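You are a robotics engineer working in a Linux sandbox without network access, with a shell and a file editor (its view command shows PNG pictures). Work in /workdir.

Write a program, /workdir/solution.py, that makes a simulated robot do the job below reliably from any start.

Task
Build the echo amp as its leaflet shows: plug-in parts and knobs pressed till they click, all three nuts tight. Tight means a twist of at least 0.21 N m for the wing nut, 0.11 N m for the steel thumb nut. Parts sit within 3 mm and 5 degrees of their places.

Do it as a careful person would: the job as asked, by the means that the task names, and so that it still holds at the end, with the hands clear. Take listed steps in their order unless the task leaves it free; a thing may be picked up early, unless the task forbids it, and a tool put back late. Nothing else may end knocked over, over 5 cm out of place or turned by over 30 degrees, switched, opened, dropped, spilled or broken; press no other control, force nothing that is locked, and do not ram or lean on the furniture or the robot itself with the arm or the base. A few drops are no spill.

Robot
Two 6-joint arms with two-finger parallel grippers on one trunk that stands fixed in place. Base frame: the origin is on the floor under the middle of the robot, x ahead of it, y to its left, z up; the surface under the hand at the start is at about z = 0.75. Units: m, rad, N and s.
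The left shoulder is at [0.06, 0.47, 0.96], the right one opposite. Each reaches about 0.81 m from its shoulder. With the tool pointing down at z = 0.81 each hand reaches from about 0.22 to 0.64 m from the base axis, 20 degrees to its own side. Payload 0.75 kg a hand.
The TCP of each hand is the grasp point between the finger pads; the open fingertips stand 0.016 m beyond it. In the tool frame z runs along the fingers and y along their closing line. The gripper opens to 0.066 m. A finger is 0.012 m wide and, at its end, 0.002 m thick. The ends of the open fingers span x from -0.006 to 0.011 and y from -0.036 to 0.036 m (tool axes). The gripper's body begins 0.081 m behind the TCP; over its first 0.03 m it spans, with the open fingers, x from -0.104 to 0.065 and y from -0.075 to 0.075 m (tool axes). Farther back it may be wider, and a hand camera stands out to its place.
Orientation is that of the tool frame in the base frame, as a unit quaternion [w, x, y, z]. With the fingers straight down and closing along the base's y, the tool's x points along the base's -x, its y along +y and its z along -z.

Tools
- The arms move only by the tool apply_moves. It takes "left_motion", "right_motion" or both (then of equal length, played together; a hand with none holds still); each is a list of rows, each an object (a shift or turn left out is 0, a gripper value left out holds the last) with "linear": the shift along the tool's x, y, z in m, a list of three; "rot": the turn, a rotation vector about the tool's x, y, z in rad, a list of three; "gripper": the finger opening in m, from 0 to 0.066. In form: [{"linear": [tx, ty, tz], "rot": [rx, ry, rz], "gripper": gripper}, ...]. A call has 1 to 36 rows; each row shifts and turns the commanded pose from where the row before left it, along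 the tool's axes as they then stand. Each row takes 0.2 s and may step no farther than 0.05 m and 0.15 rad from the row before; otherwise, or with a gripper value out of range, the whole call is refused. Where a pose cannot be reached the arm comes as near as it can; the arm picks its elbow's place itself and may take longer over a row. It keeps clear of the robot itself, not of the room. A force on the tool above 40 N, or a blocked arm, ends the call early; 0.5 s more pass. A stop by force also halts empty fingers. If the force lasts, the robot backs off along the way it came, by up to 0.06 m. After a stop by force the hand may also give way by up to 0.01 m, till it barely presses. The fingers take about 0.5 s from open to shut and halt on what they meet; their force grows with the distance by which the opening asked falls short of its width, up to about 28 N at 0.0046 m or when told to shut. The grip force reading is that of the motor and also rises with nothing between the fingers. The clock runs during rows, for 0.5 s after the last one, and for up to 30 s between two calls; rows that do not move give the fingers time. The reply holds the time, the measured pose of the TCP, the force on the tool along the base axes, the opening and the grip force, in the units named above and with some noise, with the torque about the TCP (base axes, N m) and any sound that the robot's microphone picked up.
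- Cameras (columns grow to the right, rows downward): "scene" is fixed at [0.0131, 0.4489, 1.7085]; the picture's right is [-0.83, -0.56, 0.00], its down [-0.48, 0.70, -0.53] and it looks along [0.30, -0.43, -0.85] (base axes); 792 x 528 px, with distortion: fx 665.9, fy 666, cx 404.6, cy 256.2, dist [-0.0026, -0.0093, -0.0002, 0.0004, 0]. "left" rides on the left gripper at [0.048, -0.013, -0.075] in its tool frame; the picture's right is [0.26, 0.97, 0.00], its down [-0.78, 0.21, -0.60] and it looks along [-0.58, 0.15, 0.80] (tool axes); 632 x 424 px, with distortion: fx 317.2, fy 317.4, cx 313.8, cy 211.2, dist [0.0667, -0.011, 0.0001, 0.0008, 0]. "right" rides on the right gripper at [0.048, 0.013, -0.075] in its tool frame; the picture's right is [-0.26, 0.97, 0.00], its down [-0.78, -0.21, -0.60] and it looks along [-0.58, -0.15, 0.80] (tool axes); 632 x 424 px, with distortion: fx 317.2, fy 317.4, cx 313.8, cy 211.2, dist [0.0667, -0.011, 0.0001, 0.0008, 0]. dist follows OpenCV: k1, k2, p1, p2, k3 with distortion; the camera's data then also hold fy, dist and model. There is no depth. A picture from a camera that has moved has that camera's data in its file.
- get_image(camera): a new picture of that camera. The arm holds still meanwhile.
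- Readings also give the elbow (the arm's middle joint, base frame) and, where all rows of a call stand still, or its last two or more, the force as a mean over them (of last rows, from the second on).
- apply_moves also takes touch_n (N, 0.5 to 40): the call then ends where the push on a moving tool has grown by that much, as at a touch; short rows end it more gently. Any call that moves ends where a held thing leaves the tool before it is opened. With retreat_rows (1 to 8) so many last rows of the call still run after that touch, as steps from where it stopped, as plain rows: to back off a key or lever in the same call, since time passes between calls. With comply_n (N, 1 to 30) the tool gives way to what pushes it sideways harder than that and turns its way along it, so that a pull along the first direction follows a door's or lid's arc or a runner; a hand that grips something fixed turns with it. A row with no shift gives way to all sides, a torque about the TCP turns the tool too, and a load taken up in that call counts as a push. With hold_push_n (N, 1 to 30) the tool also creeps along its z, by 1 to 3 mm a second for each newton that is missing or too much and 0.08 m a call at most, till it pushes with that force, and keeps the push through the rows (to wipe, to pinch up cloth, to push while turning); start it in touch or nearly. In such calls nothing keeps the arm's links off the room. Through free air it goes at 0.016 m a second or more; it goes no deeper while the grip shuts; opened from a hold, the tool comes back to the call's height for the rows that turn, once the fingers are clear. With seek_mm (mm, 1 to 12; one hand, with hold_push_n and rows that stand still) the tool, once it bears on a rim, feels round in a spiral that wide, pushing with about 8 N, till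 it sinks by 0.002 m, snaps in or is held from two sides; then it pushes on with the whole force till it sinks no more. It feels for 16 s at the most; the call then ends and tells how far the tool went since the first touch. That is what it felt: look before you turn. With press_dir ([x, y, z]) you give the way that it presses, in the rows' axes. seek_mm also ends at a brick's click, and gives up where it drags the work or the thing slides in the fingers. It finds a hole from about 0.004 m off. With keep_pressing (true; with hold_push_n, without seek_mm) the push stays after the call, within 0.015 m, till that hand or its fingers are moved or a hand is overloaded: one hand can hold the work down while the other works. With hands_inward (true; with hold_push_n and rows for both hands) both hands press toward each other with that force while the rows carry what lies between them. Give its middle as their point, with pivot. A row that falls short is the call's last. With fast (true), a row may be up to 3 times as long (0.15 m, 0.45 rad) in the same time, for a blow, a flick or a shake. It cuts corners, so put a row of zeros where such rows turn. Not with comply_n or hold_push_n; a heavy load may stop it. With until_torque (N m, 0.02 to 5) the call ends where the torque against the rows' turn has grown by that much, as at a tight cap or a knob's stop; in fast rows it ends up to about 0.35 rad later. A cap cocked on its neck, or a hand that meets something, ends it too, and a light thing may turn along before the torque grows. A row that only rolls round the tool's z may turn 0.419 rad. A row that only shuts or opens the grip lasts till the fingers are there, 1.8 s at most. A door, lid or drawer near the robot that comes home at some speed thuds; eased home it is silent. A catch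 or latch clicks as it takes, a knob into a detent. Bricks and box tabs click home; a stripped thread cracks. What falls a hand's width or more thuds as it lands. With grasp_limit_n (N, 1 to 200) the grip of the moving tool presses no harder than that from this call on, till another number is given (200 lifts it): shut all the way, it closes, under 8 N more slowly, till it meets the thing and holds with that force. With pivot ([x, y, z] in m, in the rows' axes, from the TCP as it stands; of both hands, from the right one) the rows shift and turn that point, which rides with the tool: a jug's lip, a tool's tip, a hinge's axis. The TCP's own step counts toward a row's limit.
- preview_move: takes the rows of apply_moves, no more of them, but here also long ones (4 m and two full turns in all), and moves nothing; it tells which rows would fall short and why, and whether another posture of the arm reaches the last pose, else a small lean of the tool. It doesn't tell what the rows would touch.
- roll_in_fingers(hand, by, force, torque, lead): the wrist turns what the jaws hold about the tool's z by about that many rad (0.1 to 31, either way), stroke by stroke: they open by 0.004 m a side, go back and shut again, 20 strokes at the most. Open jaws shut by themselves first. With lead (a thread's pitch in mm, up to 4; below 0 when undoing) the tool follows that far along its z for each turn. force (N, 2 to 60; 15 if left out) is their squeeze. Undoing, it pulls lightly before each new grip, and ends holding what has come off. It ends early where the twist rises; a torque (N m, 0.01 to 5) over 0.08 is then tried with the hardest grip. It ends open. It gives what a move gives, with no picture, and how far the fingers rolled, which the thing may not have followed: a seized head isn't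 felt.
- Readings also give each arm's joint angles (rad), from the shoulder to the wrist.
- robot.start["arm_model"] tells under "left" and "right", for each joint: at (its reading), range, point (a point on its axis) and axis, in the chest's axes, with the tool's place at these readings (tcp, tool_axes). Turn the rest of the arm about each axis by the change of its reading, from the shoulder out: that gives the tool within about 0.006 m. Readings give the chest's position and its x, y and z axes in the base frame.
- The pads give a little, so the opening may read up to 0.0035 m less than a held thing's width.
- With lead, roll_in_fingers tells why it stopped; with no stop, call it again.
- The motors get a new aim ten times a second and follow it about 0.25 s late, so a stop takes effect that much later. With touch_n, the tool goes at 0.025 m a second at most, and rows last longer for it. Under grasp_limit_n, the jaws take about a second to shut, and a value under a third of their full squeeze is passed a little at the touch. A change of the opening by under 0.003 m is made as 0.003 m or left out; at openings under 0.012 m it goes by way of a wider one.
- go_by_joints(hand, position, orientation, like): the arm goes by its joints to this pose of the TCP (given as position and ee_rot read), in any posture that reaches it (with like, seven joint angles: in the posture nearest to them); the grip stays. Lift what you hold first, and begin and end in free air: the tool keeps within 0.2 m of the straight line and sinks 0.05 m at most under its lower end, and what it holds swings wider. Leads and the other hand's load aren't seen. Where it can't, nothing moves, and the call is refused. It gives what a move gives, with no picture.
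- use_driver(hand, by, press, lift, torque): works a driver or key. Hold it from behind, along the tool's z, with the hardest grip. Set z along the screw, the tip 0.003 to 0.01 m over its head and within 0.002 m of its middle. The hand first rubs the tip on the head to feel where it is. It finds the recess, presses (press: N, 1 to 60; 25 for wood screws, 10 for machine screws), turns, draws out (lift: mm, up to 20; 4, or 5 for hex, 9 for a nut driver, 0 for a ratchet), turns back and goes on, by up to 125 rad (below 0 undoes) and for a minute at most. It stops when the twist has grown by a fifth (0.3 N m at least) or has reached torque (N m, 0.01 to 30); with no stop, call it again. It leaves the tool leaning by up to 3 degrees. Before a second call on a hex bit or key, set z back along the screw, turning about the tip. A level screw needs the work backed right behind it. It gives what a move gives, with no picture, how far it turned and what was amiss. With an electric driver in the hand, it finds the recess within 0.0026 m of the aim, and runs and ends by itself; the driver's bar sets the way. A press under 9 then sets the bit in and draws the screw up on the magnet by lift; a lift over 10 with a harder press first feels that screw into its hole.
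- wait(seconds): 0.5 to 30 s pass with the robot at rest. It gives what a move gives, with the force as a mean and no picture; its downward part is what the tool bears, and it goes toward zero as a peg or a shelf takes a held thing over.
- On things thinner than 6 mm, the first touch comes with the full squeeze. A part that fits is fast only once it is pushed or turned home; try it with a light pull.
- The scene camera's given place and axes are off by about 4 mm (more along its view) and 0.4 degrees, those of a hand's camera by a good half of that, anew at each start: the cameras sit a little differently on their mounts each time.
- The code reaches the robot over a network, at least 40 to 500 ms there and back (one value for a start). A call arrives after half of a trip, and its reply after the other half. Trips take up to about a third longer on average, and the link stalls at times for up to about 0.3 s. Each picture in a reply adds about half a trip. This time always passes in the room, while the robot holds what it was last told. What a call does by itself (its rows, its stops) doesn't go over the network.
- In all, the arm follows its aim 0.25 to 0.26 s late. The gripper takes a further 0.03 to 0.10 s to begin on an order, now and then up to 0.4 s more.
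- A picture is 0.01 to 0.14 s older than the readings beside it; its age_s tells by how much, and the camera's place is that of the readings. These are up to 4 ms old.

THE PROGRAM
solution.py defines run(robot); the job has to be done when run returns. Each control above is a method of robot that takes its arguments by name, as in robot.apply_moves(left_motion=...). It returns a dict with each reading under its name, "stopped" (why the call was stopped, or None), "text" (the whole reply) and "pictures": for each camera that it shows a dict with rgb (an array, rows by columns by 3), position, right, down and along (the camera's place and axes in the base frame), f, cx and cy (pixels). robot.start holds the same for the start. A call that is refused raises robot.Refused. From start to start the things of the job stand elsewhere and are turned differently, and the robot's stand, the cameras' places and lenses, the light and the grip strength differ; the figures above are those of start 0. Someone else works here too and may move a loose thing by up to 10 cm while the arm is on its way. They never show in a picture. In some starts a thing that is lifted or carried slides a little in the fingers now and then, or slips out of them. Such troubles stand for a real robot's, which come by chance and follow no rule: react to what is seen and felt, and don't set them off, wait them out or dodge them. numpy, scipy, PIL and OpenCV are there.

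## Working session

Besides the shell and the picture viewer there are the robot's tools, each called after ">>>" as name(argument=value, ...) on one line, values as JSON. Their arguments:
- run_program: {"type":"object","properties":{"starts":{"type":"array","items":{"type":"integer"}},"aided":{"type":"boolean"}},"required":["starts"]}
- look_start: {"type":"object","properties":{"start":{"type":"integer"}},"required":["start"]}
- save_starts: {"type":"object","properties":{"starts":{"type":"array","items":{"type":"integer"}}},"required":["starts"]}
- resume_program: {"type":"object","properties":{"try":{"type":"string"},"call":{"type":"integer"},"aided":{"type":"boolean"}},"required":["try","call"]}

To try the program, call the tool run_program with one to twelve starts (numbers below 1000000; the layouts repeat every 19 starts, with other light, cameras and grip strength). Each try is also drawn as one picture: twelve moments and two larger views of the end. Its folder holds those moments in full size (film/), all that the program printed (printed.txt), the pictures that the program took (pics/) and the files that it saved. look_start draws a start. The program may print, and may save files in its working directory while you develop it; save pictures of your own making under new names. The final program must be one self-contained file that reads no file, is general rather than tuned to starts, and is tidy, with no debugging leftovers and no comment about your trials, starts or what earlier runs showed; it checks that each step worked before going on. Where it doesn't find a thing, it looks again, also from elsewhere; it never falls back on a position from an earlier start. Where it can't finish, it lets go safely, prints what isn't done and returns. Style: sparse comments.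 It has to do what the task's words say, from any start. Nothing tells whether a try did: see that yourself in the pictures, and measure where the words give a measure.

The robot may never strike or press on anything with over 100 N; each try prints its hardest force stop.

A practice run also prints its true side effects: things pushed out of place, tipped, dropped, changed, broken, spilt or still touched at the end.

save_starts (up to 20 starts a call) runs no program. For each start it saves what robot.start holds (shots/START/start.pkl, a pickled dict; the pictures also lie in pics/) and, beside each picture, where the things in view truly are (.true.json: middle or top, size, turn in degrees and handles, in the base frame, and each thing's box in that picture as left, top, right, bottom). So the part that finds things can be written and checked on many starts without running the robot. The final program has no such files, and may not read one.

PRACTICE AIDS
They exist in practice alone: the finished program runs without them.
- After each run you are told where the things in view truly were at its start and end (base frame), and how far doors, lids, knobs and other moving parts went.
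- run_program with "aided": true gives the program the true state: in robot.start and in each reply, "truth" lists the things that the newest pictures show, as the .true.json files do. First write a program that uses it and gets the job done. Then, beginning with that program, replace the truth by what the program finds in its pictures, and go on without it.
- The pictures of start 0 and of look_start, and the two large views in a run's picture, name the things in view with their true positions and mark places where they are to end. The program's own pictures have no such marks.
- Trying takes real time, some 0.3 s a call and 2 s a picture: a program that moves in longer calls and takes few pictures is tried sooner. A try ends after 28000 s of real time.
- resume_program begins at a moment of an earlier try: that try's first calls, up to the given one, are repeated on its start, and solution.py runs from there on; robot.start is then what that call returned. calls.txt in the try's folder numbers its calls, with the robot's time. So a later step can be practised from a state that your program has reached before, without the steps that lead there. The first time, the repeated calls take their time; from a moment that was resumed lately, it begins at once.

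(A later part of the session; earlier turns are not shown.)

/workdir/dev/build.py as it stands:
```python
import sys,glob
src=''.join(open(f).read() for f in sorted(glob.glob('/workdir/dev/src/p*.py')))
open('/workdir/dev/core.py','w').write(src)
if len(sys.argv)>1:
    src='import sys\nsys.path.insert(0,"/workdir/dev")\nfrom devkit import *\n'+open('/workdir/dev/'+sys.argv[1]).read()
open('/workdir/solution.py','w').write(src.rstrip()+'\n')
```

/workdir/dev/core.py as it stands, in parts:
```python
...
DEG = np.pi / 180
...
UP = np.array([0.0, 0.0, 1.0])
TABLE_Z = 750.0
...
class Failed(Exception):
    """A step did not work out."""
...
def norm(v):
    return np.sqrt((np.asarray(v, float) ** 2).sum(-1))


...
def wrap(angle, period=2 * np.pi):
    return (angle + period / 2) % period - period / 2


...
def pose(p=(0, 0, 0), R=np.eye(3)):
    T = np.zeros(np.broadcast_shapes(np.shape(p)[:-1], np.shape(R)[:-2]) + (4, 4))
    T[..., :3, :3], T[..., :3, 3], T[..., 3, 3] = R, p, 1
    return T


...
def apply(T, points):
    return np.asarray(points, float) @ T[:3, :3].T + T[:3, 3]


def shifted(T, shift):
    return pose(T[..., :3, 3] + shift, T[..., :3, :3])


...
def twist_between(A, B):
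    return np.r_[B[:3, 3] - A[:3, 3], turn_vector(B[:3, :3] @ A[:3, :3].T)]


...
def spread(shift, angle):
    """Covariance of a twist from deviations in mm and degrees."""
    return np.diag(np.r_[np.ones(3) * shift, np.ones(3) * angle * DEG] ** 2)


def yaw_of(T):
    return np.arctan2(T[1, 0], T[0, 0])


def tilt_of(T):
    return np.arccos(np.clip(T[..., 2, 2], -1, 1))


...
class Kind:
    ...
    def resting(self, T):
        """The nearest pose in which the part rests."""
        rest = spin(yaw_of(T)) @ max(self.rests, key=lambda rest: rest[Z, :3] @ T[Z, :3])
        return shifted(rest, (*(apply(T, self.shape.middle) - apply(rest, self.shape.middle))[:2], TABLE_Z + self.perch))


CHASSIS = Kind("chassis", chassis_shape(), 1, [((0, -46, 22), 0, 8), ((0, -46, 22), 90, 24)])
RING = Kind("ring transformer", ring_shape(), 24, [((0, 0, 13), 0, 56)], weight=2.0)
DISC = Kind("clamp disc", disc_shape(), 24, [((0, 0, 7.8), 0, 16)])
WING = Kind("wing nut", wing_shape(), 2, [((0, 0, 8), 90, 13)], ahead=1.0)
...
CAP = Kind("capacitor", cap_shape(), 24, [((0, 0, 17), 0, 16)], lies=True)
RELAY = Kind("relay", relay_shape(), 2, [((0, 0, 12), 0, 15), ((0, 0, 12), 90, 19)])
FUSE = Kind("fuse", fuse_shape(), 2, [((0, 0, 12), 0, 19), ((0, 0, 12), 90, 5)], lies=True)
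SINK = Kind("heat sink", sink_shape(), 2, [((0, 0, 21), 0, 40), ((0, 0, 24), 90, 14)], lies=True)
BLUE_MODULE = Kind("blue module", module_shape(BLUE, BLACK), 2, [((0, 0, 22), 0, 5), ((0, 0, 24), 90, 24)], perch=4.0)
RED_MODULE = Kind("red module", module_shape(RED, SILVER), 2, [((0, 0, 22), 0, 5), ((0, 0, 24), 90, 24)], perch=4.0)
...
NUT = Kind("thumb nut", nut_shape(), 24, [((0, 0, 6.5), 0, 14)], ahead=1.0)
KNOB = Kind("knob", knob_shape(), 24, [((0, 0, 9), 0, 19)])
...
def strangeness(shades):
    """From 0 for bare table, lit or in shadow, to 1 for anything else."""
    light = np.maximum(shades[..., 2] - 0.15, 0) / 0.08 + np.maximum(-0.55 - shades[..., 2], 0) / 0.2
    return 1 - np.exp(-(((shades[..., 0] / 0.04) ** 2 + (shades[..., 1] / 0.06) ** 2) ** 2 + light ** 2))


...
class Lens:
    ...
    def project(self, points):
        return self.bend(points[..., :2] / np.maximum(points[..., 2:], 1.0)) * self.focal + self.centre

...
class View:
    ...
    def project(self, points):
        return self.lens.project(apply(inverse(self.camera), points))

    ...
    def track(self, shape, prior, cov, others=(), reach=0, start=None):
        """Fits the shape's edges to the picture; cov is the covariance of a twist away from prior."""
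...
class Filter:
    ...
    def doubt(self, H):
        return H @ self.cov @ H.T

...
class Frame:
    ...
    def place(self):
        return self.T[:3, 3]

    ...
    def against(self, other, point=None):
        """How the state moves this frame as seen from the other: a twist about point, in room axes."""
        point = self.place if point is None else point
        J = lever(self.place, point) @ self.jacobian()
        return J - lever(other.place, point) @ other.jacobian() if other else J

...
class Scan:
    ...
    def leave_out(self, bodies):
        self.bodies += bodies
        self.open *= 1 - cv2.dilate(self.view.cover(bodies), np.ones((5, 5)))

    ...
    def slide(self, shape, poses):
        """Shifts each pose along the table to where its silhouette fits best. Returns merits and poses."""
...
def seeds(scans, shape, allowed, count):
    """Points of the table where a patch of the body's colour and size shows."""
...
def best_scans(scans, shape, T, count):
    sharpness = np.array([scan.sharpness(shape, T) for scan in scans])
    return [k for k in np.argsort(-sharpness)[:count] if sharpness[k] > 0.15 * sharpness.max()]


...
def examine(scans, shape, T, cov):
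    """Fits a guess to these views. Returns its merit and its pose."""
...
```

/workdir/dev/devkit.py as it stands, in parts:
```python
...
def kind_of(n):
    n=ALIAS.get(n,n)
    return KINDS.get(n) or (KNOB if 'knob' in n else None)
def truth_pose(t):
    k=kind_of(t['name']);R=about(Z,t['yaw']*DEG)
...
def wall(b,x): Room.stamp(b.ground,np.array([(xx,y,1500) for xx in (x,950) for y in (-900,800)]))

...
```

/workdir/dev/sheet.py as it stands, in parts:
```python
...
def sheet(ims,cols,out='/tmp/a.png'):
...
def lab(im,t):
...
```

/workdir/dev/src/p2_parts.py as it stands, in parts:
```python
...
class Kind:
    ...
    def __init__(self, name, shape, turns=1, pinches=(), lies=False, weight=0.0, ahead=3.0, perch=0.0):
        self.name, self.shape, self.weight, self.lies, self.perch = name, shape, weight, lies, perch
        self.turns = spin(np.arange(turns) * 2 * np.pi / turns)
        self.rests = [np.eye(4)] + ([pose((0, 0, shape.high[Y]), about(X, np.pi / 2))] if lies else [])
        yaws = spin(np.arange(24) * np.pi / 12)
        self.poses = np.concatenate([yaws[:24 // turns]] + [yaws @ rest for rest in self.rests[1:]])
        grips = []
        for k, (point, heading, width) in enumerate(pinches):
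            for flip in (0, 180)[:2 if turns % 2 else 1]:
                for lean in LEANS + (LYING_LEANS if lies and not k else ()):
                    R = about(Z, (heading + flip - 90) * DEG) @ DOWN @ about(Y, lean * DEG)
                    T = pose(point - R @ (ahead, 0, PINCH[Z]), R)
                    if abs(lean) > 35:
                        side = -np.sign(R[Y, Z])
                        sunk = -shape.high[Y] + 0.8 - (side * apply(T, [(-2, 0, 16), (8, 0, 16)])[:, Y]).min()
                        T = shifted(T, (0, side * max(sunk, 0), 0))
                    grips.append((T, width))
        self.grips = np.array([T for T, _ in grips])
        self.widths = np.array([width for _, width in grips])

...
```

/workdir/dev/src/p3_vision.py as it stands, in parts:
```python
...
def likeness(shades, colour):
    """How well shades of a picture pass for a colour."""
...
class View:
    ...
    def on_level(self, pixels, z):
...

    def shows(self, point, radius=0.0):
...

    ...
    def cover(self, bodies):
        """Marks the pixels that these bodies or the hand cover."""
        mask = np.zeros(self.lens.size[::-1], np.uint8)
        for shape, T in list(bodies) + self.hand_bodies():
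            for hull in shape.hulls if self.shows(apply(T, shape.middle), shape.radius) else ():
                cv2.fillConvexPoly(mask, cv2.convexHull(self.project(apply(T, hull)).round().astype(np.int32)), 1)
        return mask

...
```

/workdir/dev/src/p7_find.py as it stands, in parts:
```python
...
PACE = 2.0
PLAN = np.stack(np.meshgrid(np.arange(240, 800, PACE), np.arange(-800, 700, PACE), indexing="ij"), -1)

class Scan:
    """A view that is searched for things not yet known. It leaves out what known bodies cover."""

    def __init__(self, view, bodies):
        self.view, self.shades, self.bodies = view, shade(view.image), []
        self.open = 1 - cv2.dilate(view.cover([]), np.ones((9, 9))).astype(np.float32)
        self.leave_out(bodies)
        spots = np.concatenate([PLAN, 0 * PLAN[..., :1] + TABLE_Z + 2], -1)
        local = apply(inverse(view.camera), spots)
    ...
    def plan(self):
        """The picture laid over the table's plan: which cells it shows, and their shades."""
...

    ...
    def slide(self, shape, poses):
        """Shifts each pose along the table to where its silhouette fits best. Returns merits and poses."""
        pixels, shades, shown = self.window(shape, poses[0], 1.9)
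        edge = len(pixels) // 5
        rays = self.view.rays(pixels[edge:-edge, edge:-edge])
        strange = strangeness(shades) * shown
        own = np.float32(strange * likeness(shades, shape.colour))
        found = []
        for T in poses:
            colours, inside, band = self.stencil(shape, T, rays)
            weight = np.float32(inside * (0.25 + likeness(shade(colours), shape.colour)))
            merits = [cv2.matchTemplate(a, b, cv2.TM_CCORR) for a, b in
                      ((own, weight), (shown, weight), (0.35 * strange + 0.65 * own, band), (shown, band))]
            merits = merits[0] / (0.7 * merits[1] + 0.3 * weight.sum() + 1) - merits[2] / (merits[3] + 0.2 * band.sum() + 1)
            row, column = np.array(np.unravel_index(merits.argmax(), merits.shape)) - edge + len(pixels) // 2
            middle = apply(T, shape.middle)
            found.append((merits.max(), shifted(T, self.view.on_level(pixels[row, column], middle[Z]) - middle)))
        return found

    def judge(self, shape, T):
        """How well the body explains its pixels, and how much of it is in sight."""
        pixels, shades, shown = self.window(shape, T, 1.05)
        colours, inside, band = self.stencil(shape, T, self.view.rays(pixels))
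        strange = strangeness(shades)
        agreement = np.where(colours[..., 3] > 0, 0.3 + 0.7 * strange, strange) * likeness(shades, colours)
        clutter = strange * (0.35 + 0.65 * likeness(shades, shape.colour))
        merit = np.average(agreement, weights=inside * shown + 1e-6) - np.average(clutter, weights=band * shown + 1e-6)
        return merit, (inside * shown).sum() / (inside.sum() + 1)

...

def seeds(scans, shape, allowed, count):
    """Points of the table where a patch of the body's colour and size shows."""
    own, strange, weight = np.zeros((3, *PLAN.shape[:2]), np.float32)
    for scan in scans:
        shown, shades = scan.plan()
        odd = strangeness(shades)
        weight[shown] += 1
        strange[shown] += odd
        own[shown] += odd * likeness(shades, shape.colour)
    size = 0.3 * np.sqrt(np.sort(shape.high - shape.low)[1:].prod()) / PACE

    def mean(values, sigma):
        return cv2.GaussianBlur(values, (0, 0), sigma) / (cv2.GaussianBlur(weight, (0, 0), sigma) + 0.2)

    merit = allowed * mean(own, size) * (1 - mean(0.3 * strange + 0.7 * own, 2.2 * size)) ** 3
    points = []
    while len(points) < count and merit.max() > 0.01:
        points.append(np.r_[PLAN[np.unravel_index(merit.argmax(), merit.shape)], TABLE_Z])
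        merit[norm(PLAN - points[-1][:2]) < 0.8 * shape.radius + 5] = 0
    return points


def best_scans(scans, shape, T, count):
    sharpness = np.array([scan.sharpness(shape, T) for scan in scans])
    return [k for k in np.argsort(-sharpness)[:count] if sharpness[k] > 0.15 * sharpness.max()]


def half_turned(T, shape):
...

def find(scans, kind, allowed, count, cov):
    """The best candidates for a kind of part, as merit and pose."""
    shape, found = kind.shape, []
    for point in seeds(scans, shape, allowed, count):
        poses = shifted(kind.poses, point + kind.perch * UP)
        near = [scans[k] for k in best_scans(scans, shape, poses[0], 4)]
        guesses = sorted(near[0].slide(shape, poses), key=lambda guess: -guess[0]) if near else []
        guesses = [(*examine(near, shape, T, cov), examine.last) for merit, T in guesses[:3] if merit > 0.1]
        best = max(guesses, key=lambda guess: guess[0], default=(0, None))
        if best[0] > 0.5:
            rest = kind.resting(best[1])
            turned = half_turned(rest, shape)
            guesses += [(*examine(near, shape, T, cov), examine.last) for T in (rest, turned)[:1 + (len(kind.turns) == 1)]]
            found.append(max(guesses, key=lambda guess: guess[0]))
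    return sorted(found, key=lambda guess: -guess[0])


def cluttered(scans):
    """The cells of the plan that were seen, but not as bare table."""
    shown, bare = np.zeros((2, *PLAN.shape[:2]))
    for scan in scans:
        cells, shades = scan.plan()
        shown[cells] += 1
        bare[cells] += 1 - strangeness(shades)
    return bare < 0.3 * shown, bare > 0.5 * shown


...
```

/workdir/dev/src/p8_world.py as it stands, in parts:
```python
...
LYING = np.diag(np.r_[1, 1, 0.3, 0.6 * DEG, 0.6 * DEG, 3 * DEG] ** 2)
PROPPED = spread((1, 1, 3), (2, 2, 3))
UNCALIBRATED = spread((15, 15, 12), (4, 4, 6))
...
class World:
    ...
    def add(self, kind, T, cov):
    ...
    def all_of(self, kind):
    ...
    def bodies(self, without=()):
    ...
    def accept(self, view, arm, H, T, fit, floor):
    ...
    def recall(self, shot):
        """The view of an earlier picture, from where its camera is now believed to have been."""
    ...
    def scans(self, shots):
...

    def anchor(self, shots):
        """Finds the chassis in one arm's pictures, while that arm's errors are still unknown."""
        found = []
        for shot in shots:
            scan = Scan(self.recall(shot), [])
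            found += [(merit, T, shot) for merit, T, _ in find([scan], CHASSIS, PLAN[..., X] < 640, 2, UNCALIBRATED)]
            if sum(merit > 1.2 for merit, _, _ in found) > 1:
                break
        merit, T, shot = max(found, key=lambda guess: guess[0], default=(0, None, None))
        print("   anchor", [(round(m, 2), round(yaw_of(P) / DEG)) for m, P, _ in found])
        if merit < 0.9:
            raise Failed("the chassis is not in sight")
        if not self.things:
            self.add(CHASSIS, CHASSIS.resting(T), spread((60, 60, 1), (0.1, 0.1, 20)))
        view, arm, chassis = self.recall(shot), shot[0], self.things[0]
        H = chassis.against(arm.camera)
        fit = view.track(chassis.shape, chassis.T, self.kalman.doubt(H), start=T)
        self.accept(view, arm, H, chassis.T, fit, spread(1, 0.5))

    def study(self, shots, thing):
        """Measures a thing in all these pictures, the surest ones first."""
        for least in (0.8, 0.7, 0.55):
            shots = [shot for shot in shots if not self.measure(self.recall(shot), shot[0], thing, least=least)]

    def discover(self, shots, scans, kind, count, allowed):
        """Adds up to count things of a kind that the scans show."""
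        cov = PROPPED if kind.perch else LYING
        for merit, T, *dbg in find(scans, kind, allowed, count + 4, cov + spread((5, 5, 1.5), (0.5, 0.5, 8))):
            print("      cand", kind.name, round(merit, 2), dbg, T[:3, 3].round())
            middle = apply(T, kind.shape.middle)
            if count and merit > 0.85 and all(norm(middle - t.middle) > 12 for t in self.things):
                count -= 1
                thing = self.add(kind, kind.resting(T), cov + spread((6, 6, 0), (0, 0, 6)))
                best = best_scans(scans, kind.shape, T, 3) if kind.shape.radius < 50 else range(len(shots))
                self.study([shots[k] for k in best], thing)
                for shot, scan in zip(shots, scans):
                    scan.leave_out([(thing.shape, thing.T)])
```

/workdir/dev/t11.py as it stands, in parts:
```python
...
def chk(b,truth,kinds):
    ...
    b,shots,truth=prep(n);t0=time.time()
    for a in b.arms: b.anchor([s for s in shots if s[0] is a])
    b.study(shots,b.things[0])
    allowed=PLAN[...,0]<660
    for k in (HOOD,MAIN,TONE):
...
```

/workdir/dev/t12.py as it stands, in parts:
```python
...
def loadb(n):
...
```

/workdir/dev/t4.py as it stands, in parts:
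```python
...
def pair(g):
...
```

View /tmp/a.png

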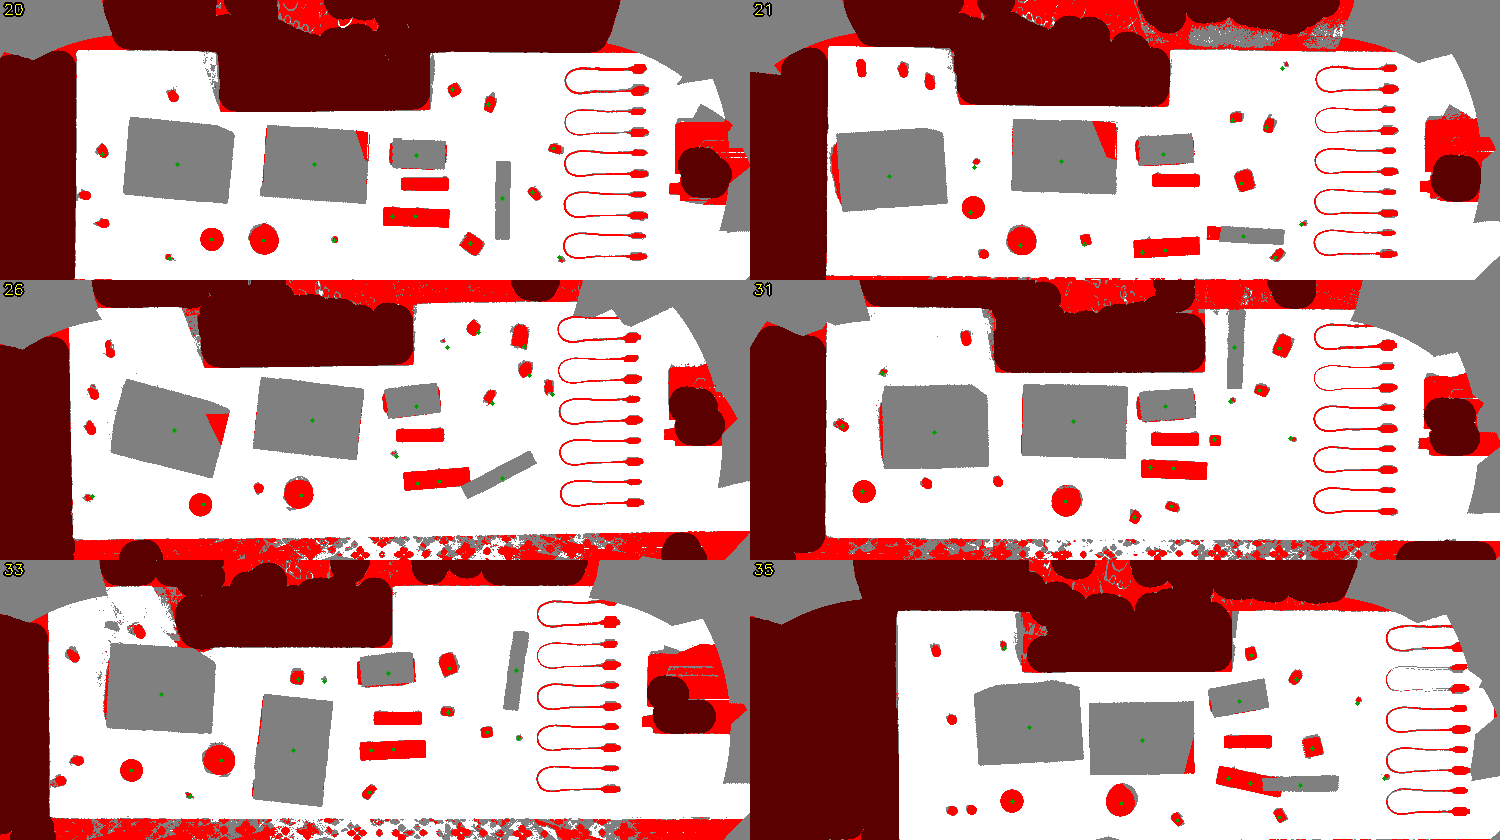

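```bash
cd /workdir/dev; python3 - <<'E'
s=open('src/p7_find.py').read()
a=s.index('def cluttered')
s=s[:a]+'''def morph(cells, operation, size):
    disc = cv2.getStructuringElement(cv2.MORPH_ELLIPSE, (int(size / PACE) | 1,) * 2)
    return cv2.morphologyEx(cells.astype(np.uint8), operation, disc) > 0


def relief(scans, bodies):
    """Heights over the plan of what is no part of the kit: low clutter, the leaning leaflet and the wall."""
    shown, bare = np.zeros((2, *PLAN.shape[:2]))
    for scan in scans:
        cells, shades = scan.plan()
        shown[cells] += 1
        bare[cells] += 1 - strangeness(shades)
    _, labels, stats, _ = cv2.connectedComponentsWithStats(morph(bare > 0.5 * shown, cv2.MORPH_OPEN, 12).astype(np.uint8))
    areas = stats[:, cv2.CC_STAT_AREA] * PACE ** 2
    clear = np.argwhere((labels > 0) & (areas[labels] > 12000))
    table, known = np.zeros((2, *PLAN.shape[:2]), np.uint8)
    cv2.fillConvexPoly(table, cv2.convexHull(clear[:, ::-1].astype(np.int32)), 1)
    for shape, T in bodies:
        corners = (apply(T, np.vstack(shape.hulls))[:, :2] - PLAN[0, 0]) / PACE
        cv2.fillConvexPoly(known, cv2.convexHull(corners[:, ::-1].round().astype(np.int32)), 1)
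    odd = (bare < 0.3 * shown) & ~morph(known, cv2.MORPH_DILATE, 8)
    tall = odd & morph(morph(odd, cv2.MORPH_OPEN, 70), cv2.MORPH_DILATE, 40) & morph(table, cv2.MORPH_ERODE, 6)
    behind = np.maximum.accumulate(tall & (PLAN[..., X] > 400), axis=0).cumsum(0) * PACE
    heights = np.where(table > 0, TABLE_Z + 12 * odd, TABLE_Z - 1)
    heights = np.maximum(heights, (behind > 0) * (TABLE_Z + np.minimum(12 + behind / 0.215, 320)))
    heights[int(np.percentile(clear[:, 0], 99)):] = 1500
    return heights.astype(np.float32)


'''
open('src/p7_find.py','w').write(s)
s=open('src/p8_world.py').read()
a=s.index('    def anchor');b=s.index('    def study')
s=s[:a]+'''    def sightings(self, shots):
        """Guesses at the chassis in single pictures of an arm whose errors are still unknown, the best first."""
        found = []
        for shot in shots:
            scan = Scan(self.recall(shot), [])
            found += [(merit, T, shot) for merit, T, _ in find([scan], CHASSIS, PLAN[..., X] < 640, 2, UNCALIBRATED)[:1]]
            if found and found[-1][0] > 1.25:
                break
        return sorted((guess for guess in found if guess[0] > 0.75), key=lambda guess: -guess[0])

    def anchor(self, shots):
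        """Finds the chassis, and by it the arms' largest errors."""
        found = [self.sightings([shot for shot in shots if shot[0] is arm]) for arm in self.arms]
        pairs = [(a, b) for a, b in itertools.product(*found) if norm(twist_between(a[1], b[1]) * (1, 1, 1, 0, 0, 250)) < 120]
        if not pairs:
            raise Failed("the chassis is not in sight")
        chassis = self.add(CHASSIS, CHASSIS.resting(pairs[0][0][1]), spread((60, 60, 1), (0.1, 0.1, 20)))
        for _, T, shot in max(pairs, key=lambda pair: pair[0][0] + pair[1][0])[:2]:
            view, arm = self.recall(shot), shot[0]
            H = chassis.against(arm.camera)
            fit = view.track(chassis.shape, chassis.T, self.kalman.doubt(H), start=T)
            self.accept(view, arm, H, chassis.T, fit, spread(1, 0.5))
        self.study(shots, chassis)

'''+s[b:]
s=s.replace("""        chassis = self.add(CHASSIS, CHASSIS.resting(pairs[0][0][1]), spread((60, 60, 1), (0.1, 0.1, 20)))
        for _, T, shot in max(pairs, key=lambda pair: pair[0][0] + pair[1][0])[:2]:
""","""        pair = max(pairs, key=lambda pair: pair[0][0] + pair[1][0])
        chassis = self.add(CHASSIS, CHASSIS.resting(pair[0][1]), spread((60, 60, 1), (0.1, 0.1, 20)))
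        for _, T, shot in pair:
""")
open('src/p8_world.py','w').write(s)
s=open('t11.py').read()
s=s.replace("""    for a in b.arms: b.anchor([s for s in shots if s[0] is a])
    b.study(shots,b.things[0])
""","    b.anchor(shots)\n")
open('t11.py','w').write(s)
E
python3 build.py
cat > t14.py <<'E'
from t12 import *
from sheet import sheet,lab
ORDER=[(RING,1),(SINK,1),(DISC,1),(BLUE_MODULE,1),(RED_MODULE,1),(RELAY,1),(CAP,2),(FUSE,1),(KNOB,4),(WING,1),(NUT,2)]
for n in sys.argv[1:]:
    b,shots,truth=loadb(n);t0=time.time();scans=b.scans(shots)
    h=relief(scans,b.bodies());allowed=(h>=TABLE_Z)&(h<TABLE_Z+13)
    for k,c in ORDER: b.discover(shots,scans,k,c,allowed)
    print(n,chk(b,truth,[k for k,_ in ORDER]),'knobs',[t.place[:2].round().tolist() for t in b.all_of(KNOB)],round(time.time()-t0))
    for t in b.things: t.fit=None
    with open(f'/tmp/all{n}.state','wb') as f: p=P(f);p.robot=b.robot;p.dump(b)
E
(python3 t14.py 20 > /tmp/o1 2>&1 &  python3 t14.py 33 > /tmp/o2 2>&1; wait); cat /tmp/o1 /tmp/o2 | cut -c1-170
```

```text
      cand ring transformer 1.41 [array([0.6 , 0.89, 2.81])] [318. 170. 751.]
      cand ring transformer 1.4 [array([0.57, 0.89, 3.6 ])] [318. 170. 751.]
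      cand ring transformer 1.37 [array([0.57, 0.89, 3.19])] [318. 170. 751.]
      cand ring transformer 1.36 [array([0.62, 0.87, 1.82])] [319. 171. 749.]
      cand heat sink 0.7 [array([0.38, 0.34, 3.99])] [ 371. -560.  750.]
      cand heat sink 0.68 [array([0.39, 0.31, 2.99])] [ 284. -564.  750.]
      cand heat sink 0.65 [array([0.35, 0.33, 3.99])] [ 443. -565.  750.]
      cand clamp disc 1.8 [array([0.91, 0.95, 3.95])] [320. 275. 750.]
      cand clamp disc 1.06 [array([0.48, 0.62, 3.99])] [ 314. -245.  750.]
      cand clamp disc 0.8 [array([0.28, 0.55, 3.99])] [ 610. -584.  750.]
      cand clamp disc 0.58 [array([0.32, 0.29, 2.99])] [ 286. -571.  750.]
      cand relay 1.53 [array([0.61, 0.98, 3.9 ])] [ 586. -281.  752.]
      cand relay 1.53 [array([0.61, 0.98, 3.9 ])] [ 586. -281.  752.]
      cand relay 1.53 [array([0.59, 1.  , 3.99])] [ 586. -281.  752.]
      cand relay 1.53 [array([0.59, 1.  , 3.99])] [ 586. -281.  752.]
      cand relay 0.52 [array([0.1 , 0.44, 3.99])] [ 618. -210.  749.]
      cand capacitor 1.38 [array([0.46, 0.97, 3.99])] [ 495. -423.  759.]
      cand capacitor 1.36 [array([0.45, 0.96, 3.99])] [ 502. -398.  759.]
      cand capacitor 1.35 [array([0.34, 0.93, 3.04])] [ 496. -423.  759.]
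      cand capacitor 1.29 [array([0.39, 0.94, 3.99])] [ 419. -360.  758.]
      cand capacitor 1.28 [array([0.42, 0.91, 3.99])] [ 402. -377.  758.]
      cand capacitor 1.28 [array([0.39, 0.93, 3.99])] [ 419. -360.  758.]
      cand fuse 1.61 [array([0.67, 1.  , 3.99])] [ 610. -214.  754.]
      cand fuse 1.6 [array([0.66, 1.  , 3.99])] [ 626. -206.  753.]
      cand fuse 1.59 [array([0.66, 0.99, 3.99])] [ 610. -214.  754.]
      cand fuse 1.29 [array([0.59, 0.75, 3.99])] [ 623. -216.  752.]
      cand fuse 1.28 [array([0.61, 0.72, 3.99])] [ 614. -202.  752.]
      cand knob 1.53 [array([0.62, 0.97, 3.99])] [493. 492. 751.]
      cand knob 1.51 [array([0.59, 0.98, 3.91])] [352. 491. 751.]
      cand knob 1.48 [array([0.57, 0.97, 3.99])] [408. 527. 750.]
      cand knob 1.48 [array([0.59, 0.95, 3.84])] [605. 352. 750.]
      cand knob 0.86 [array([0.33, 0.55, 3.81])] [ 532. -576.  749.]
      cand knob 0.73 [array([0.27, 0.49, 3.98])] [ 576. -575.  750.]
      cand knob 0.69 [array([0.27, 0.45, 3.98])] [ 527. -576.  748.]
      cand knob 0.5 [array([0.07, 0.52, 0.92])] [520. -30. 750.]
      cand wing nut 0.9 [array([0.5 , 0.43, 3.98])] [ 408. -578.  750.]
      cand wing nut 0.87 [array([0.48, 0.43, 2.99])] [317.  29. 750.]
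      cand wing nut 0.74 [array([0.27, 0.62, 0.87])] [525. -29. 750.]
      cand wing nut 0.74 [array([0.22, 0.67, 0.86])] [493. -32. 750.]
      cand thumb nut 1.48 [array([0.66, 0.89, 2.99])] [317.  29. 750.]
      cand thumb nut 1.26 [array([0.51, 0.85, 2.73])] [283. 359. 750.]
      cand thumb nut 0.8 [array([0.16, 0.81, 0.85])] [498. -31. 750.]
      cand thumb nut 0.72 [array([0.28, 0.86, 0.5 ])] [484. -30. 750.]
      cand thumb nut 0.71 [array([0.17, 0.64, 1.  ])] [524. -33. 750.]
      cand thumb nut 0.71 [array([0.25, 0.56, 1.  ])] [524. -35. 750.]
20  heat  MISSING blue  MISSING red m MISSING wing [ 126. -939.   -1.]29/0 thumb[ 33. 448.  -0.]0/0 knobs [[493.0, 492.0], [352.0, 491.0], [408.0, 527.0], [604.0, 352.0]]
      cand ring transformer 1.39 [array([0.56, 0.89, 3.89])] [398. 258. 750.]
      cand ring transformer 1.37 [array([0.56, 0.86, 3.89])] [398. 257. 749.]
      cand ring transformer 1.36 [array([0.58, 0.85, 2.99])] [397. 257. 749.]
      cand ring transformer 1.35 [array([0.63, 0.9 , 2.72])] [398. 257. 749.]
      cand heat sink 0.76 [array([0.4 , 0.39, 3.99])] [ 423. -522.  751.]
      cand heat sink 0.67 [array([0.39, 0.31, 2.99])] [ 335. -518.  750.]
      cand heat sink 0.65 [array([0.31, 0.36, 3.99])] [ 504. -513.  750.]
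      cand clamp disc 1.57 [array([0.77, 0.86, 3.68])] [378. 436. 750.]
      cand clamp disc 1.06 [array([0.4 , 0.71, 3.99])] [ 581. -198.  750.]
      cand clamp disc 0.82 [array([0.27, 0.58, 3.99])] [ 666. -526.  750.]
      cand clamp disc 0.65 [array([0.22, 0.46, 3.99])] [ 497. -520.  750.]
      cand clamp disc 0.61 [array([0.34, 0.3 , 3.99])] [ 424. -519.  750.]
      cand relay 1.45 [array([0.5 , 1.  , 3.99])] [561. 104. 750.]
      cand relay 1.45 [array([0.5 , 1.  , 3.99])] [561. 104. 750.]
      cand relay 1.45 [array([0.5 , 1.  , 3.99])] [561. 104. 750.]
      cand relay 1.43 [array([0.49, 0.99, 3.99])] [561. 104. 750.]
      cand relay 0.65 [array([0.17, 0.5 , 3.96])] [ 454. -275.  750.]
      cand capacitor 1.39 [array([0.53, 0.96, 2.56])] [343. -47. 756.]
      cand capacitor 1.38 [array([0.5 , 0.98, 2.55])] [323. -30. 758.]
      cand capacitor 1.37 [array([0.43, 0.98, 3.17])] [ 492. -209.  758.]
      cand capacitor 1.33 [array([0.41, 0.97, 3.99])] [ 493. -208.  757.]
      cand fuse 1.53 [array([0.59, 1.  , 3.94])] [ 463. -273.  752.]
      cand fuse 1.53 [array([0.59, 1.  , 3.93])] [ 446. -276.  752.]
      cand fuse 1.52 [array([0.59, 1.  , 3.93])] [ 462. -273.  753.]
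      cand fuse 1.52 [array([0.58, 1.  , 3.99])] [ 446. -276.  752.]
      cand fuse 1.49 [array([0.57, 0.99, 3.57])] [ 462. -273.  753.]
      cand knob 1.43 [array([0.5 , 0.99, 3.99])] [397. 542. 750.]
      cand knob 1.38 [array([0.44, 1.  , 3.92])] [604. 549. 752.]
      cand knob 1.37 [array([0.45, 0.99, 2.99])] [651. 418. 751.]
      cand knob 1.31 [array([0.38, 0.98, 3.99])] [357. 577. 750.]
      cand knob 0.63 [array([0.22, 0.43, 3.98])] [ 628. -519.  750.]
      cand knob 0.6 [array([0.16, 0.46, 3.99])] [ 579. -522.  749.]
      cand knob 0.59 [array([0.16, 0.45, 3.99])] [ 579. -522.  749.]
      cand wing nut 0.98 [array([0.51, 0.51, 3.98])] [ 544. -522.  750.]
      cand wing nut 0.96 [array([0.48, 0.52, 3.99])] [ 441. -336.  750.]
      cand wing nut 0.93 [array([0.43, 0.53, 3.98])] [ 462. -515.  750.]
      cand wing nut 0.86 [array([0.5 , 0.39, 3.89])] [ 381. -521.  750.]
      cand wing nut 0.8 [array([0.43, 0.41, 2.98])] [ 340. -523.  750.]
      cand thumb nut 1.57 [array([0.69, 0.94, 3.99])] [ 441. -337.  750.]
      cand thumb nut 1.16 [array([0.49, 0.72, 3.99])] [327. 318. 748.]
      cand thumb nut 0.94 [array([0.45, 0.53, 3.95])] [ 710. -522.  749.]
      cand thumb nut 0.69 [array([0.3 , 0.49, 1.  ])] [250. -60. 750.]
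      cand thumb nut 0.52 [array([0.12, 0.43, 3.51])] [ 537. -502.  749.]
33  heat  MISSING blue  MISSING red m MISSING wing [ 217. -843.   -0.]38/0 thumb[-231.  269.   -0.]0/0 knobs [[397.0, 541.0], [605.0, 550.0], [652.0, 418.0], [357.0, 577.
```

```bash
cd /workdir/dev; cat > t15.py <<'E'
from t12 import *
from sheet import sheet,lab
ims=[]
for n in sys.argv[2:]:
    b,shots,truth=loadb(n);scans=b.scans(shots)
    h=relief(scans,b.bodies());allowed=(h>=TABLE_Z)&(h<TABLE_Z+13)
    for name in sys.argv[1].split(','):
      k=KINDS[name]
      for t in [t for t in truth if kind_of(t['name']) is k]:
        T=truth_pose(t);mid=apply(T,k.shape.middle)
        S=seeds(scans,k.shape,allowed,10);rank=[(i,round(norm((p-mid)[:2]))) for i,p in enumerate(S) if norm((p-mid)[:2])<25]
        near=[scans[i] for i in best_scans(scans,k.shape,T,4)]
        m,F=examine(near,k.shape,T,spread((5,5,1.5),(1,1,8)));l=examine.last
        g=sorted(near[0].slide(k.shape,shifted(k.poses,(*mid[:2],750+k.perch))),key=lambda g:-g[0])[:4]
        print(n,name,'rank',rank,'truth merit',round(m,2),l,(apply(F,k.shape.middle)-mid).round(),'slide',[(round(m,2),round(norm(apply(P,k.shape.middle)-apply(F,k.shape.middle))),round(wrap(yaw_of(P)-yaw_of(T),np.pi)/DEG),round(tilt_of(P)/DEG)) for m,P in g])
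        for sc in near[:3]:
            c=sc.view.project(apply(F,k.shape.middle)).round().astype(int);r=int(k.shape.radius*317/norm(sc.view.camera[:3,3]-mid)*1.5)
            im=cv2.getRectSubPix(np.clip(sc.view.image,0,255).astype(np.uint8),(2*r,2*r),tuple(map(float,c)))[:,:,::-1]
            ims.append(cv2.resize(im,(150,150),interpolation=cv2.INTER_CUBIC))
sheet(ims,12)
E
python3 t15.py "heat sink,blue module,red module,wing nut" 20 33 26
```

```text
20 heat sink rank [(5, 1)] truth merit 1.64 [0.81 0.89 3.93] [-4. -2.  0.] slide [(0.81, 22, -9, 90), (0.8, 22, 6, 90), (0.78, 10, -9, 90), (0.77, 10, 6, 90)]
20 blue module rank [(3, 5)] truth merit 0.84 [0.17 0.7  3.87] [-2. -2.  1.] slide [(-0.07, 15, 1, 0), (-0.07, 20, 16, 0), (-0.08, 23, 61, 0), (-0.08, 23, 31, 0)]
20 red module rank [] truth merit 0.94 [0.15 0.82 3.99] [-2. -2.  0.] slide [(-0.0, 1, 1, 0), (-0.06, 3, -14, 0), (-0.07, 4, 16, 0), (-0.07, 17, -89, 0)]
20 wing nut rank [(7, 2)] truth merit 1.35 [0.59 0.86 1.99] [ 1. -2. -0.] slide [(0.59, 1, 7, 0), (0.55, 1, -8, 0), (0.44, 1, -23, 0), (0.44, 1, -38, 0)]
33 heat sink rank [(5, 1)] truth merit 1.6 [0.75 0.91 3.99] [-0.  1. -0.] slide [(0.86, 10, -6, 90), (0.84, 9, 9, 90), (0.82, 24, 9, 90), (0.82, 23, -6, 90)]
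33 blue module rank [(8, 8)] truth merit 0.89 [0.2  0.72 3.94] [-2.  1.  1.] slide [(0.06, 1, -3, 0), (-0.01, 11, 12, 0), (-0.02, 18, -18, 0), (-0.04, 22, 27, 0)]
33 red module rank [] truth merit 0.86 [0.11 0.78 3.98] [-1.  1. -0.] slide [(-0.08, 24, 57, 0), (-0.08, 23, 42, 0), (-0.08, 24, 72, 0), (-0.08, 16, -3, 0)]
33 wing nut rank [] truth merit 1.36 [0.52 0.88 3.9 ] [-1.  1. -1.] slide [(0.55, 1, 2, 0), (0.48, 1, -13, 0), (0.47, 1, -58, 0), (0.44, 0, 17, 0)]
26 heat sink rank [(5, 17)] truth merit 1.53 [0.64 0.94 3.97] [ 8. 10.  0.] slide [(0.6, 13, -5, 90), (0.59, 17, 10, 90), (0.55, 4, -65, 90), (0.55, 11, -20, 90)]
26 blue module rank [(6, 8)] truth merit 0.95 [0.22 0.77 3.98] [5. 6. 0.] slide [(-0.02, 32, -79, 0), (-0.02, 32, -64, 0), (-0.03, 32, 86, 0), (-0.03, 32, -49, 0)]
26 red module rank [(7, 8)] truth merit 0.58 [0.01 0.53 3.19] [-0.  6. -0.] slide [(0.0, 18, -19, 0), (-0.0, 9, -4, 0), (-0.01, 27, -79, 0), (-0.01, 27, -64, 0)]
26 wing nut rank [(4, 10)] truth merit 1.17 [0.41 0.81 3.98] [-4.  4. -1.] slide [(0.45, 2, 7, 0), (0.45, 1, -8, 0), (0.39, 2, -53, 0), (0.37, 2, -23, 0)]
```

View /tmp/a.png

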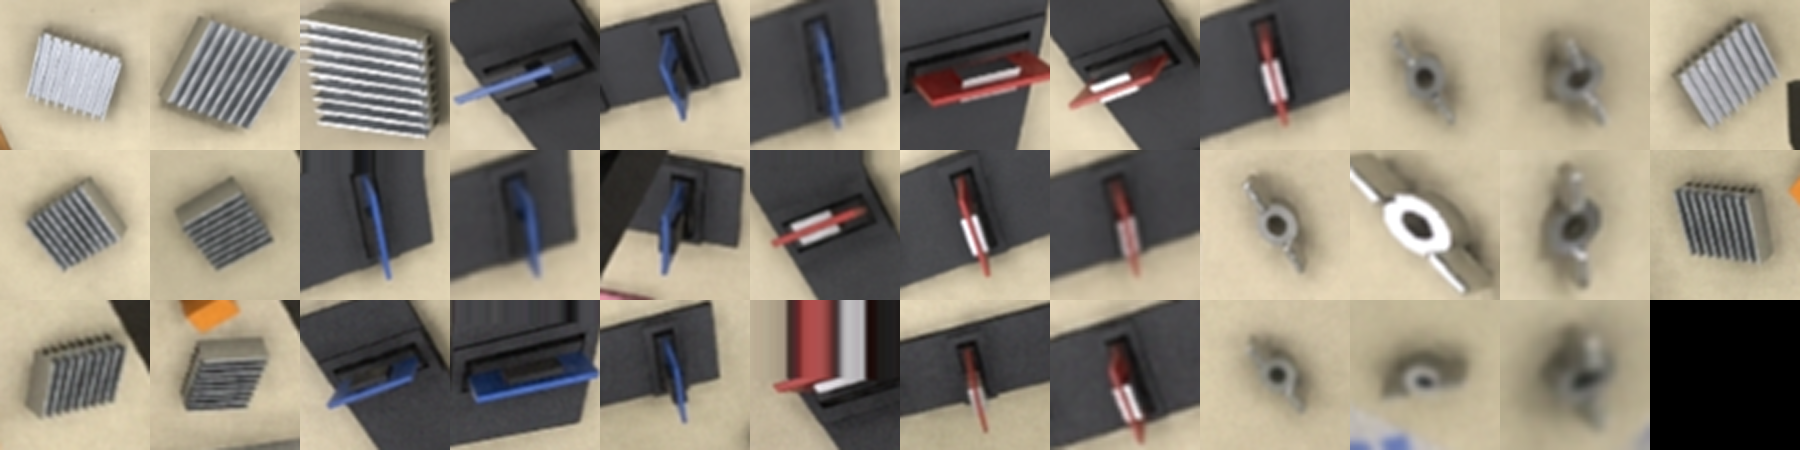

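```bash
cd /workdir/dev; python3 - <<'E'
s=open('src/p3_vision.py').read()
s=s.replace("for hull in shape.hulls if self.shows(apply(T, shape.middle), shape.radius) else ():","for hull in shape.hulls if self.shows(apply(T, shape.middle), 1.7 * shape.radius) else ():")
open('src/p3_vision.py','w').write(s)
s=open('src/p2_parts.py').read()
s=s.replace("""        self.poses = np.concatenate([yaws[:24 // turns]] + [yaws @ rest for rest in self.rests[1:]])
""","""        self.poses = np.concatenate([yaws[:24 // turns]] + [yaws @ rest for rest in self.rests[1:]])
        self.poses = shifted(self.poses, self.poses[:, :3, :3] @ shape.middle * (-1, -1, 0))
""")
open('src/p2_parts.py','w').write(s)
s=open('src/p7_find.py').read()
s=s.replace("""        strange = strangeness(shades) * shown
        own = np.float32(strange * likeness(shades, shape.colour))
""","""        own, clutter = (np.float32(values * shown) for values in resemblance(shades, shape))
""")
s=s.replace("(0.35 * strange + 0.65 * own, band)","(clutter, band)")
s=s.replace("""            row, column = np.array(np.unravel_index(merits.argmax(), merits.shape)) - edge + len(pixels) // 2
            middle = apply(T, shape.middle)
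            found.append((merits.max(), shifted(T, self.view.on_level(pixels[row, column], middle[Z]) - middle)))
""","""            middle, best = apply(T, shape.middle), np.unravel_index(merits.argmax(), merits.shape)
            pixel = self.view.project(middle) + pixels[best] - pixels[edge, edge]
            found.append((merits.max(), shifted(T, self.view.on_level(pixel, middle[Z]) - middle)))
""")
s=s.replace("""        clutter = strange * (0.35 + 0.65 * likeness(shades, shape.colour))
""","""        clutter = resemblance(shades, shape)[1]
""")
s=s.replace("class Scan:",'''def resemblance(shades, shape):
    """How much shades look like a body, and how much they speak against its edge being near."""
    strange, like = strangeness(shades), likeness(shades, shape.colour)
    return strange * like, strange * (0.35 + 0.65 * like if shape.colour[3] > 0 else like)


class Scan:''')
a=s.index('def seeds');b=s.index('def best_scans')
s=s[:a]+'''def seeds(scans, shape, allowed, count):
    """Points of the table where a patch of the body's colour and size shows."""
    sums = np.zeros((3, *PLAN.shape[:2]), np.float32)
    for scan in scans:
        shown, shades = scan.plan()
        sums[:, shown] += (*resemblance(shades, shape), np.ones(len(shades)))
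    size = 0.3 * np.sqrt(np.sort(shape.high - shape.low)[1:].prod()) / PACE
    own, clutter = (cv2.GaussianBlur(sums[k], (0, 0), sigma) / (cv2.GaussianBlur(sums[2], (0, 0), sigma) + 0.2)
                    for k, sigma in ((0, size), (1, 2.2 * size)))
    merit = allowed * own * (1 - clutter) ** 3
    peaks = np.argwhere((merit == cv2.dilate(merit, np.ones((7, 7)))) & (merit > 0.005))
    return [np.r_[PLAN[i, j], TABLE_Z] for i, j in sorted(peaks, key=lambda peak: -merit[tuple(peak)])[:count]]


'''+s[b:]
a=s.index('def find(');b=s.index('def morph')
s=s[:a]+'''def find(scans, kind, allowed, count, cov):
    """The best candidates for a kind of part, as merit and pose."""
    shape, leads, found = kind.shape, [], []
    for point in seeds(scans, shape, allowed, count * (1 if shape.radius > 50 else 4)):
        poses = shifted(kind.poses, point + kind.perch * UP)
        near = [scans[k] for k in best_scans(scans, shape, poses[0], 4)]
        if near:
            leads.append((sorted(near[0].slide(shape, poses), key=lambda guess: -guess[0])[:3], near))
    for guesses, near in sorted(leads, key=lambda lead: -lead[0][0][0])[:count]:
        best = max(((*examine(near, shape, T, cov), examine.last) for _, T in guesses), key=lambda guess: guess[0])
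        if best[0] > 0.5:
            rest = kind.resting(best[1])
            again = [rest, half_turned(rest, shape)] if len(kind.turns) == 1 else [rest]
            found.append(max([best] + [(*examine(near, shape, T, cov), examine.last) for T in again], key=lambda guess: guess[0]))
    return sorted(found, key=lambda guess: -guess[0])


'''+s[b:]
open('src/p7_find.py','w').write(s)
E
python3 build.py; python3 t15.py "heat sink,blue module,red module,wing nut" 20 33 26
```

```text
20 heat sink rank [(4, 1)] truth merit 1.64 [0.81 0.89 3.93] [-4. -2.  0.] slide [(0.81, 1, 6, 90), (0.81, 1, 6, 90), (0.8, 2, -9, 90), (0.8, 2, -9, 90)]
20 blue module rank [(3, 4)] truth merit 1.1 [0.44 0.7  3.87] [-2. -2.  1.] slide [(0.11, 1, 1, 0), (0.07, 5, -14, 0), (0.06, 6, 16, 0), (0.04, 12, -29, 0)]
20 red module rank [(3, 3)] truth merit 1.2 [0.42 0.82 3.99] [-2. -2.  0.] slide [(0.23, 0, 1, 0), (0.16, 2, -14, 0), (0.16, 3, 16, 0), (0.12, 4, -29, 0)]
20 wing nut rank [(4, 2)] truth merit 1.35 [0.59 0.86 1.99] [ 1. -2. -0.] slide [(0.59, 1, 7, 0), (0.55, 1, -8, 0), (0.44, 1, -23, 0), (0.44, 1, -38, 0)]
33 heat sink rank [(5, 1)] truth merit 1.6 [0.75 0.91 3.99] [-0.  1. -0.] slide [(0.83, 1, -6, 90), (0.83, 1, -6, 90), (0.82, 3, 9, 90), (0.82, 3, 9, 90)]
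33 blue module rank [(7, 5)] truth merit 1.13 [0.45 0.72 3.94] [-2.  1.  1.] slide [(0.26, 0, -3, 0), (0.18, 4, 12, 0), (0.15, 7, -18, 0), (0.11, 15, 27, 0)]
33 red module rank [(5, 0)] truth merit 1.12 [0.38 0.78 3.98] [-1.  1. -0.] slide [(0.13, 1, -3, 0), (0.08, 2, 12, 0), (0.06, 3, -18, 0), (0.05, 17, 42, 0)]
33 wing nut rank [] truth merit 1.36 [0.52 0.88 3.9 ] [-1.  1. -1.] slide [(0.55, 1, 2, 0), (0.48, 1, -13, 0), (0.47, 1, -58, 0), (0.44, 0, 17, 0)]
26 heat sink rank [(5, 17)] truth merit 1.53 [0.64 0.94 3.97] [ 8. 10.  0.] slide [(0.57, 4, -5, 90), (0.57, 4, -5, 90), (0.56, 4, 10, 90), (0.56, 4, 10, 90)]
26 blue module rank [(4, 5)] truth merit 1.21 [0.49 0.77 3.98] [5. 6. 0.] slide [(0.17, 2, -4, 0), (0.14, 2, 11, 0), (0.11, 5, -19, 0), (0.09, 5, 26, 0)]
26 red module rank [(3, 8)] truth merit 0.84 [0.27 0.53 3.19] [-0.  6. -0.] slide [(0.12, 6, -4, 0), (0.11, 6, 11, 0), (0.1, 7, 26, 0), (0.09, 7, 41, 0)]
26 wing nut rank [(4, 10)] truth merit 1.17 [0.41 0.81 3.98] [-4.  4. -1.] slide [(0.45, 2, 7, 0), (0.45, 1, -8, 0), (0.39, 2, -53, 0), (0.37, 2, -23, 0)]
```

```bash
cd /workdir/dev; python3 - <<'E'
s=open('src/p8_world.py').read()
a=s.index('    def discover');
s=s[:a]+'''    def discover(self, shots, scans, kind, count, allowed):
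        """Adds up to count things of a kind that the scans show."""
        cov, line = PROPPED if kind.perch else LYING, ""
        for merit, T, *dbg in find(scans, kind, allowed, count + 3, cov + spread((5, 5, 1.5), (0.5, 0.5, 8))):
            middle = apply(T, kind.shape.middle)
            if all(norm(middle - thing.middle) > 12 for thing in self.things):
                line += f" {merit:.2f}" + "*" * int(count and merit > 0.8)
                if count and merit > 0.8:
                    count -= 1
                    thing = self.add(kind, kind.resting(T), cov + spread((6, 6, 0), (0, 0, 6)))
                    best = best_scans(scans, kind.shape, T, 3) if kind.shape.radius < 50 else range(len(shots))
                    self.study([shots[k] for k in best], thing)
                    for scan in scans:
                        scan.leave_out([(thing.shape, thing.T)])
        print("|" + kind.name[:4] + line, end="")


'''
open('src/p8_world.py','w').write(s)
E
python3 build.py; (python3 t11.py 19 20 21 22 23 24 26 > /tmp/o1 2>&1 &  python3 t11.py 31 32 33 34 35 37 > /tmp/o2 2>&1; wait); cat /tmp/o1 /tmp/o2 | cut -c1-170
```

```text
|hood 1.51*|main 1.35*|tone 1.28*19  12
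|hood 1.49*|main 1.42*|tone 1.29*20  13
|hood 1.51*|main 1.35*|tone 1.22*21  12
|hood 0.84*|main 1.31*|tone 1.18*22  hood[-6.  1. -1.]180/0 26
|hood 0.91*|main 1.32*|tone 1.25*23  21
|hood 1.51*|main 1.40*|tone 1.34*24  13
|hood 1.50*|main 1.36*|tone 1.22*26  19
|hood 1.52*|main 1.28*|tone 1.27*31  20
|hood 1.51*|main 1.16*|tone 1.18*32  26
|hood 1.51*|main 1.26*|tone 1.29*33  19
|hood 1.52*|main 1.37*|tone 1.23*34  19
|hood 1.53*|main 1.31*|tone 1.05*35  20
|hood 1.51*|main 1.31*|tone 1.28*37  20
```

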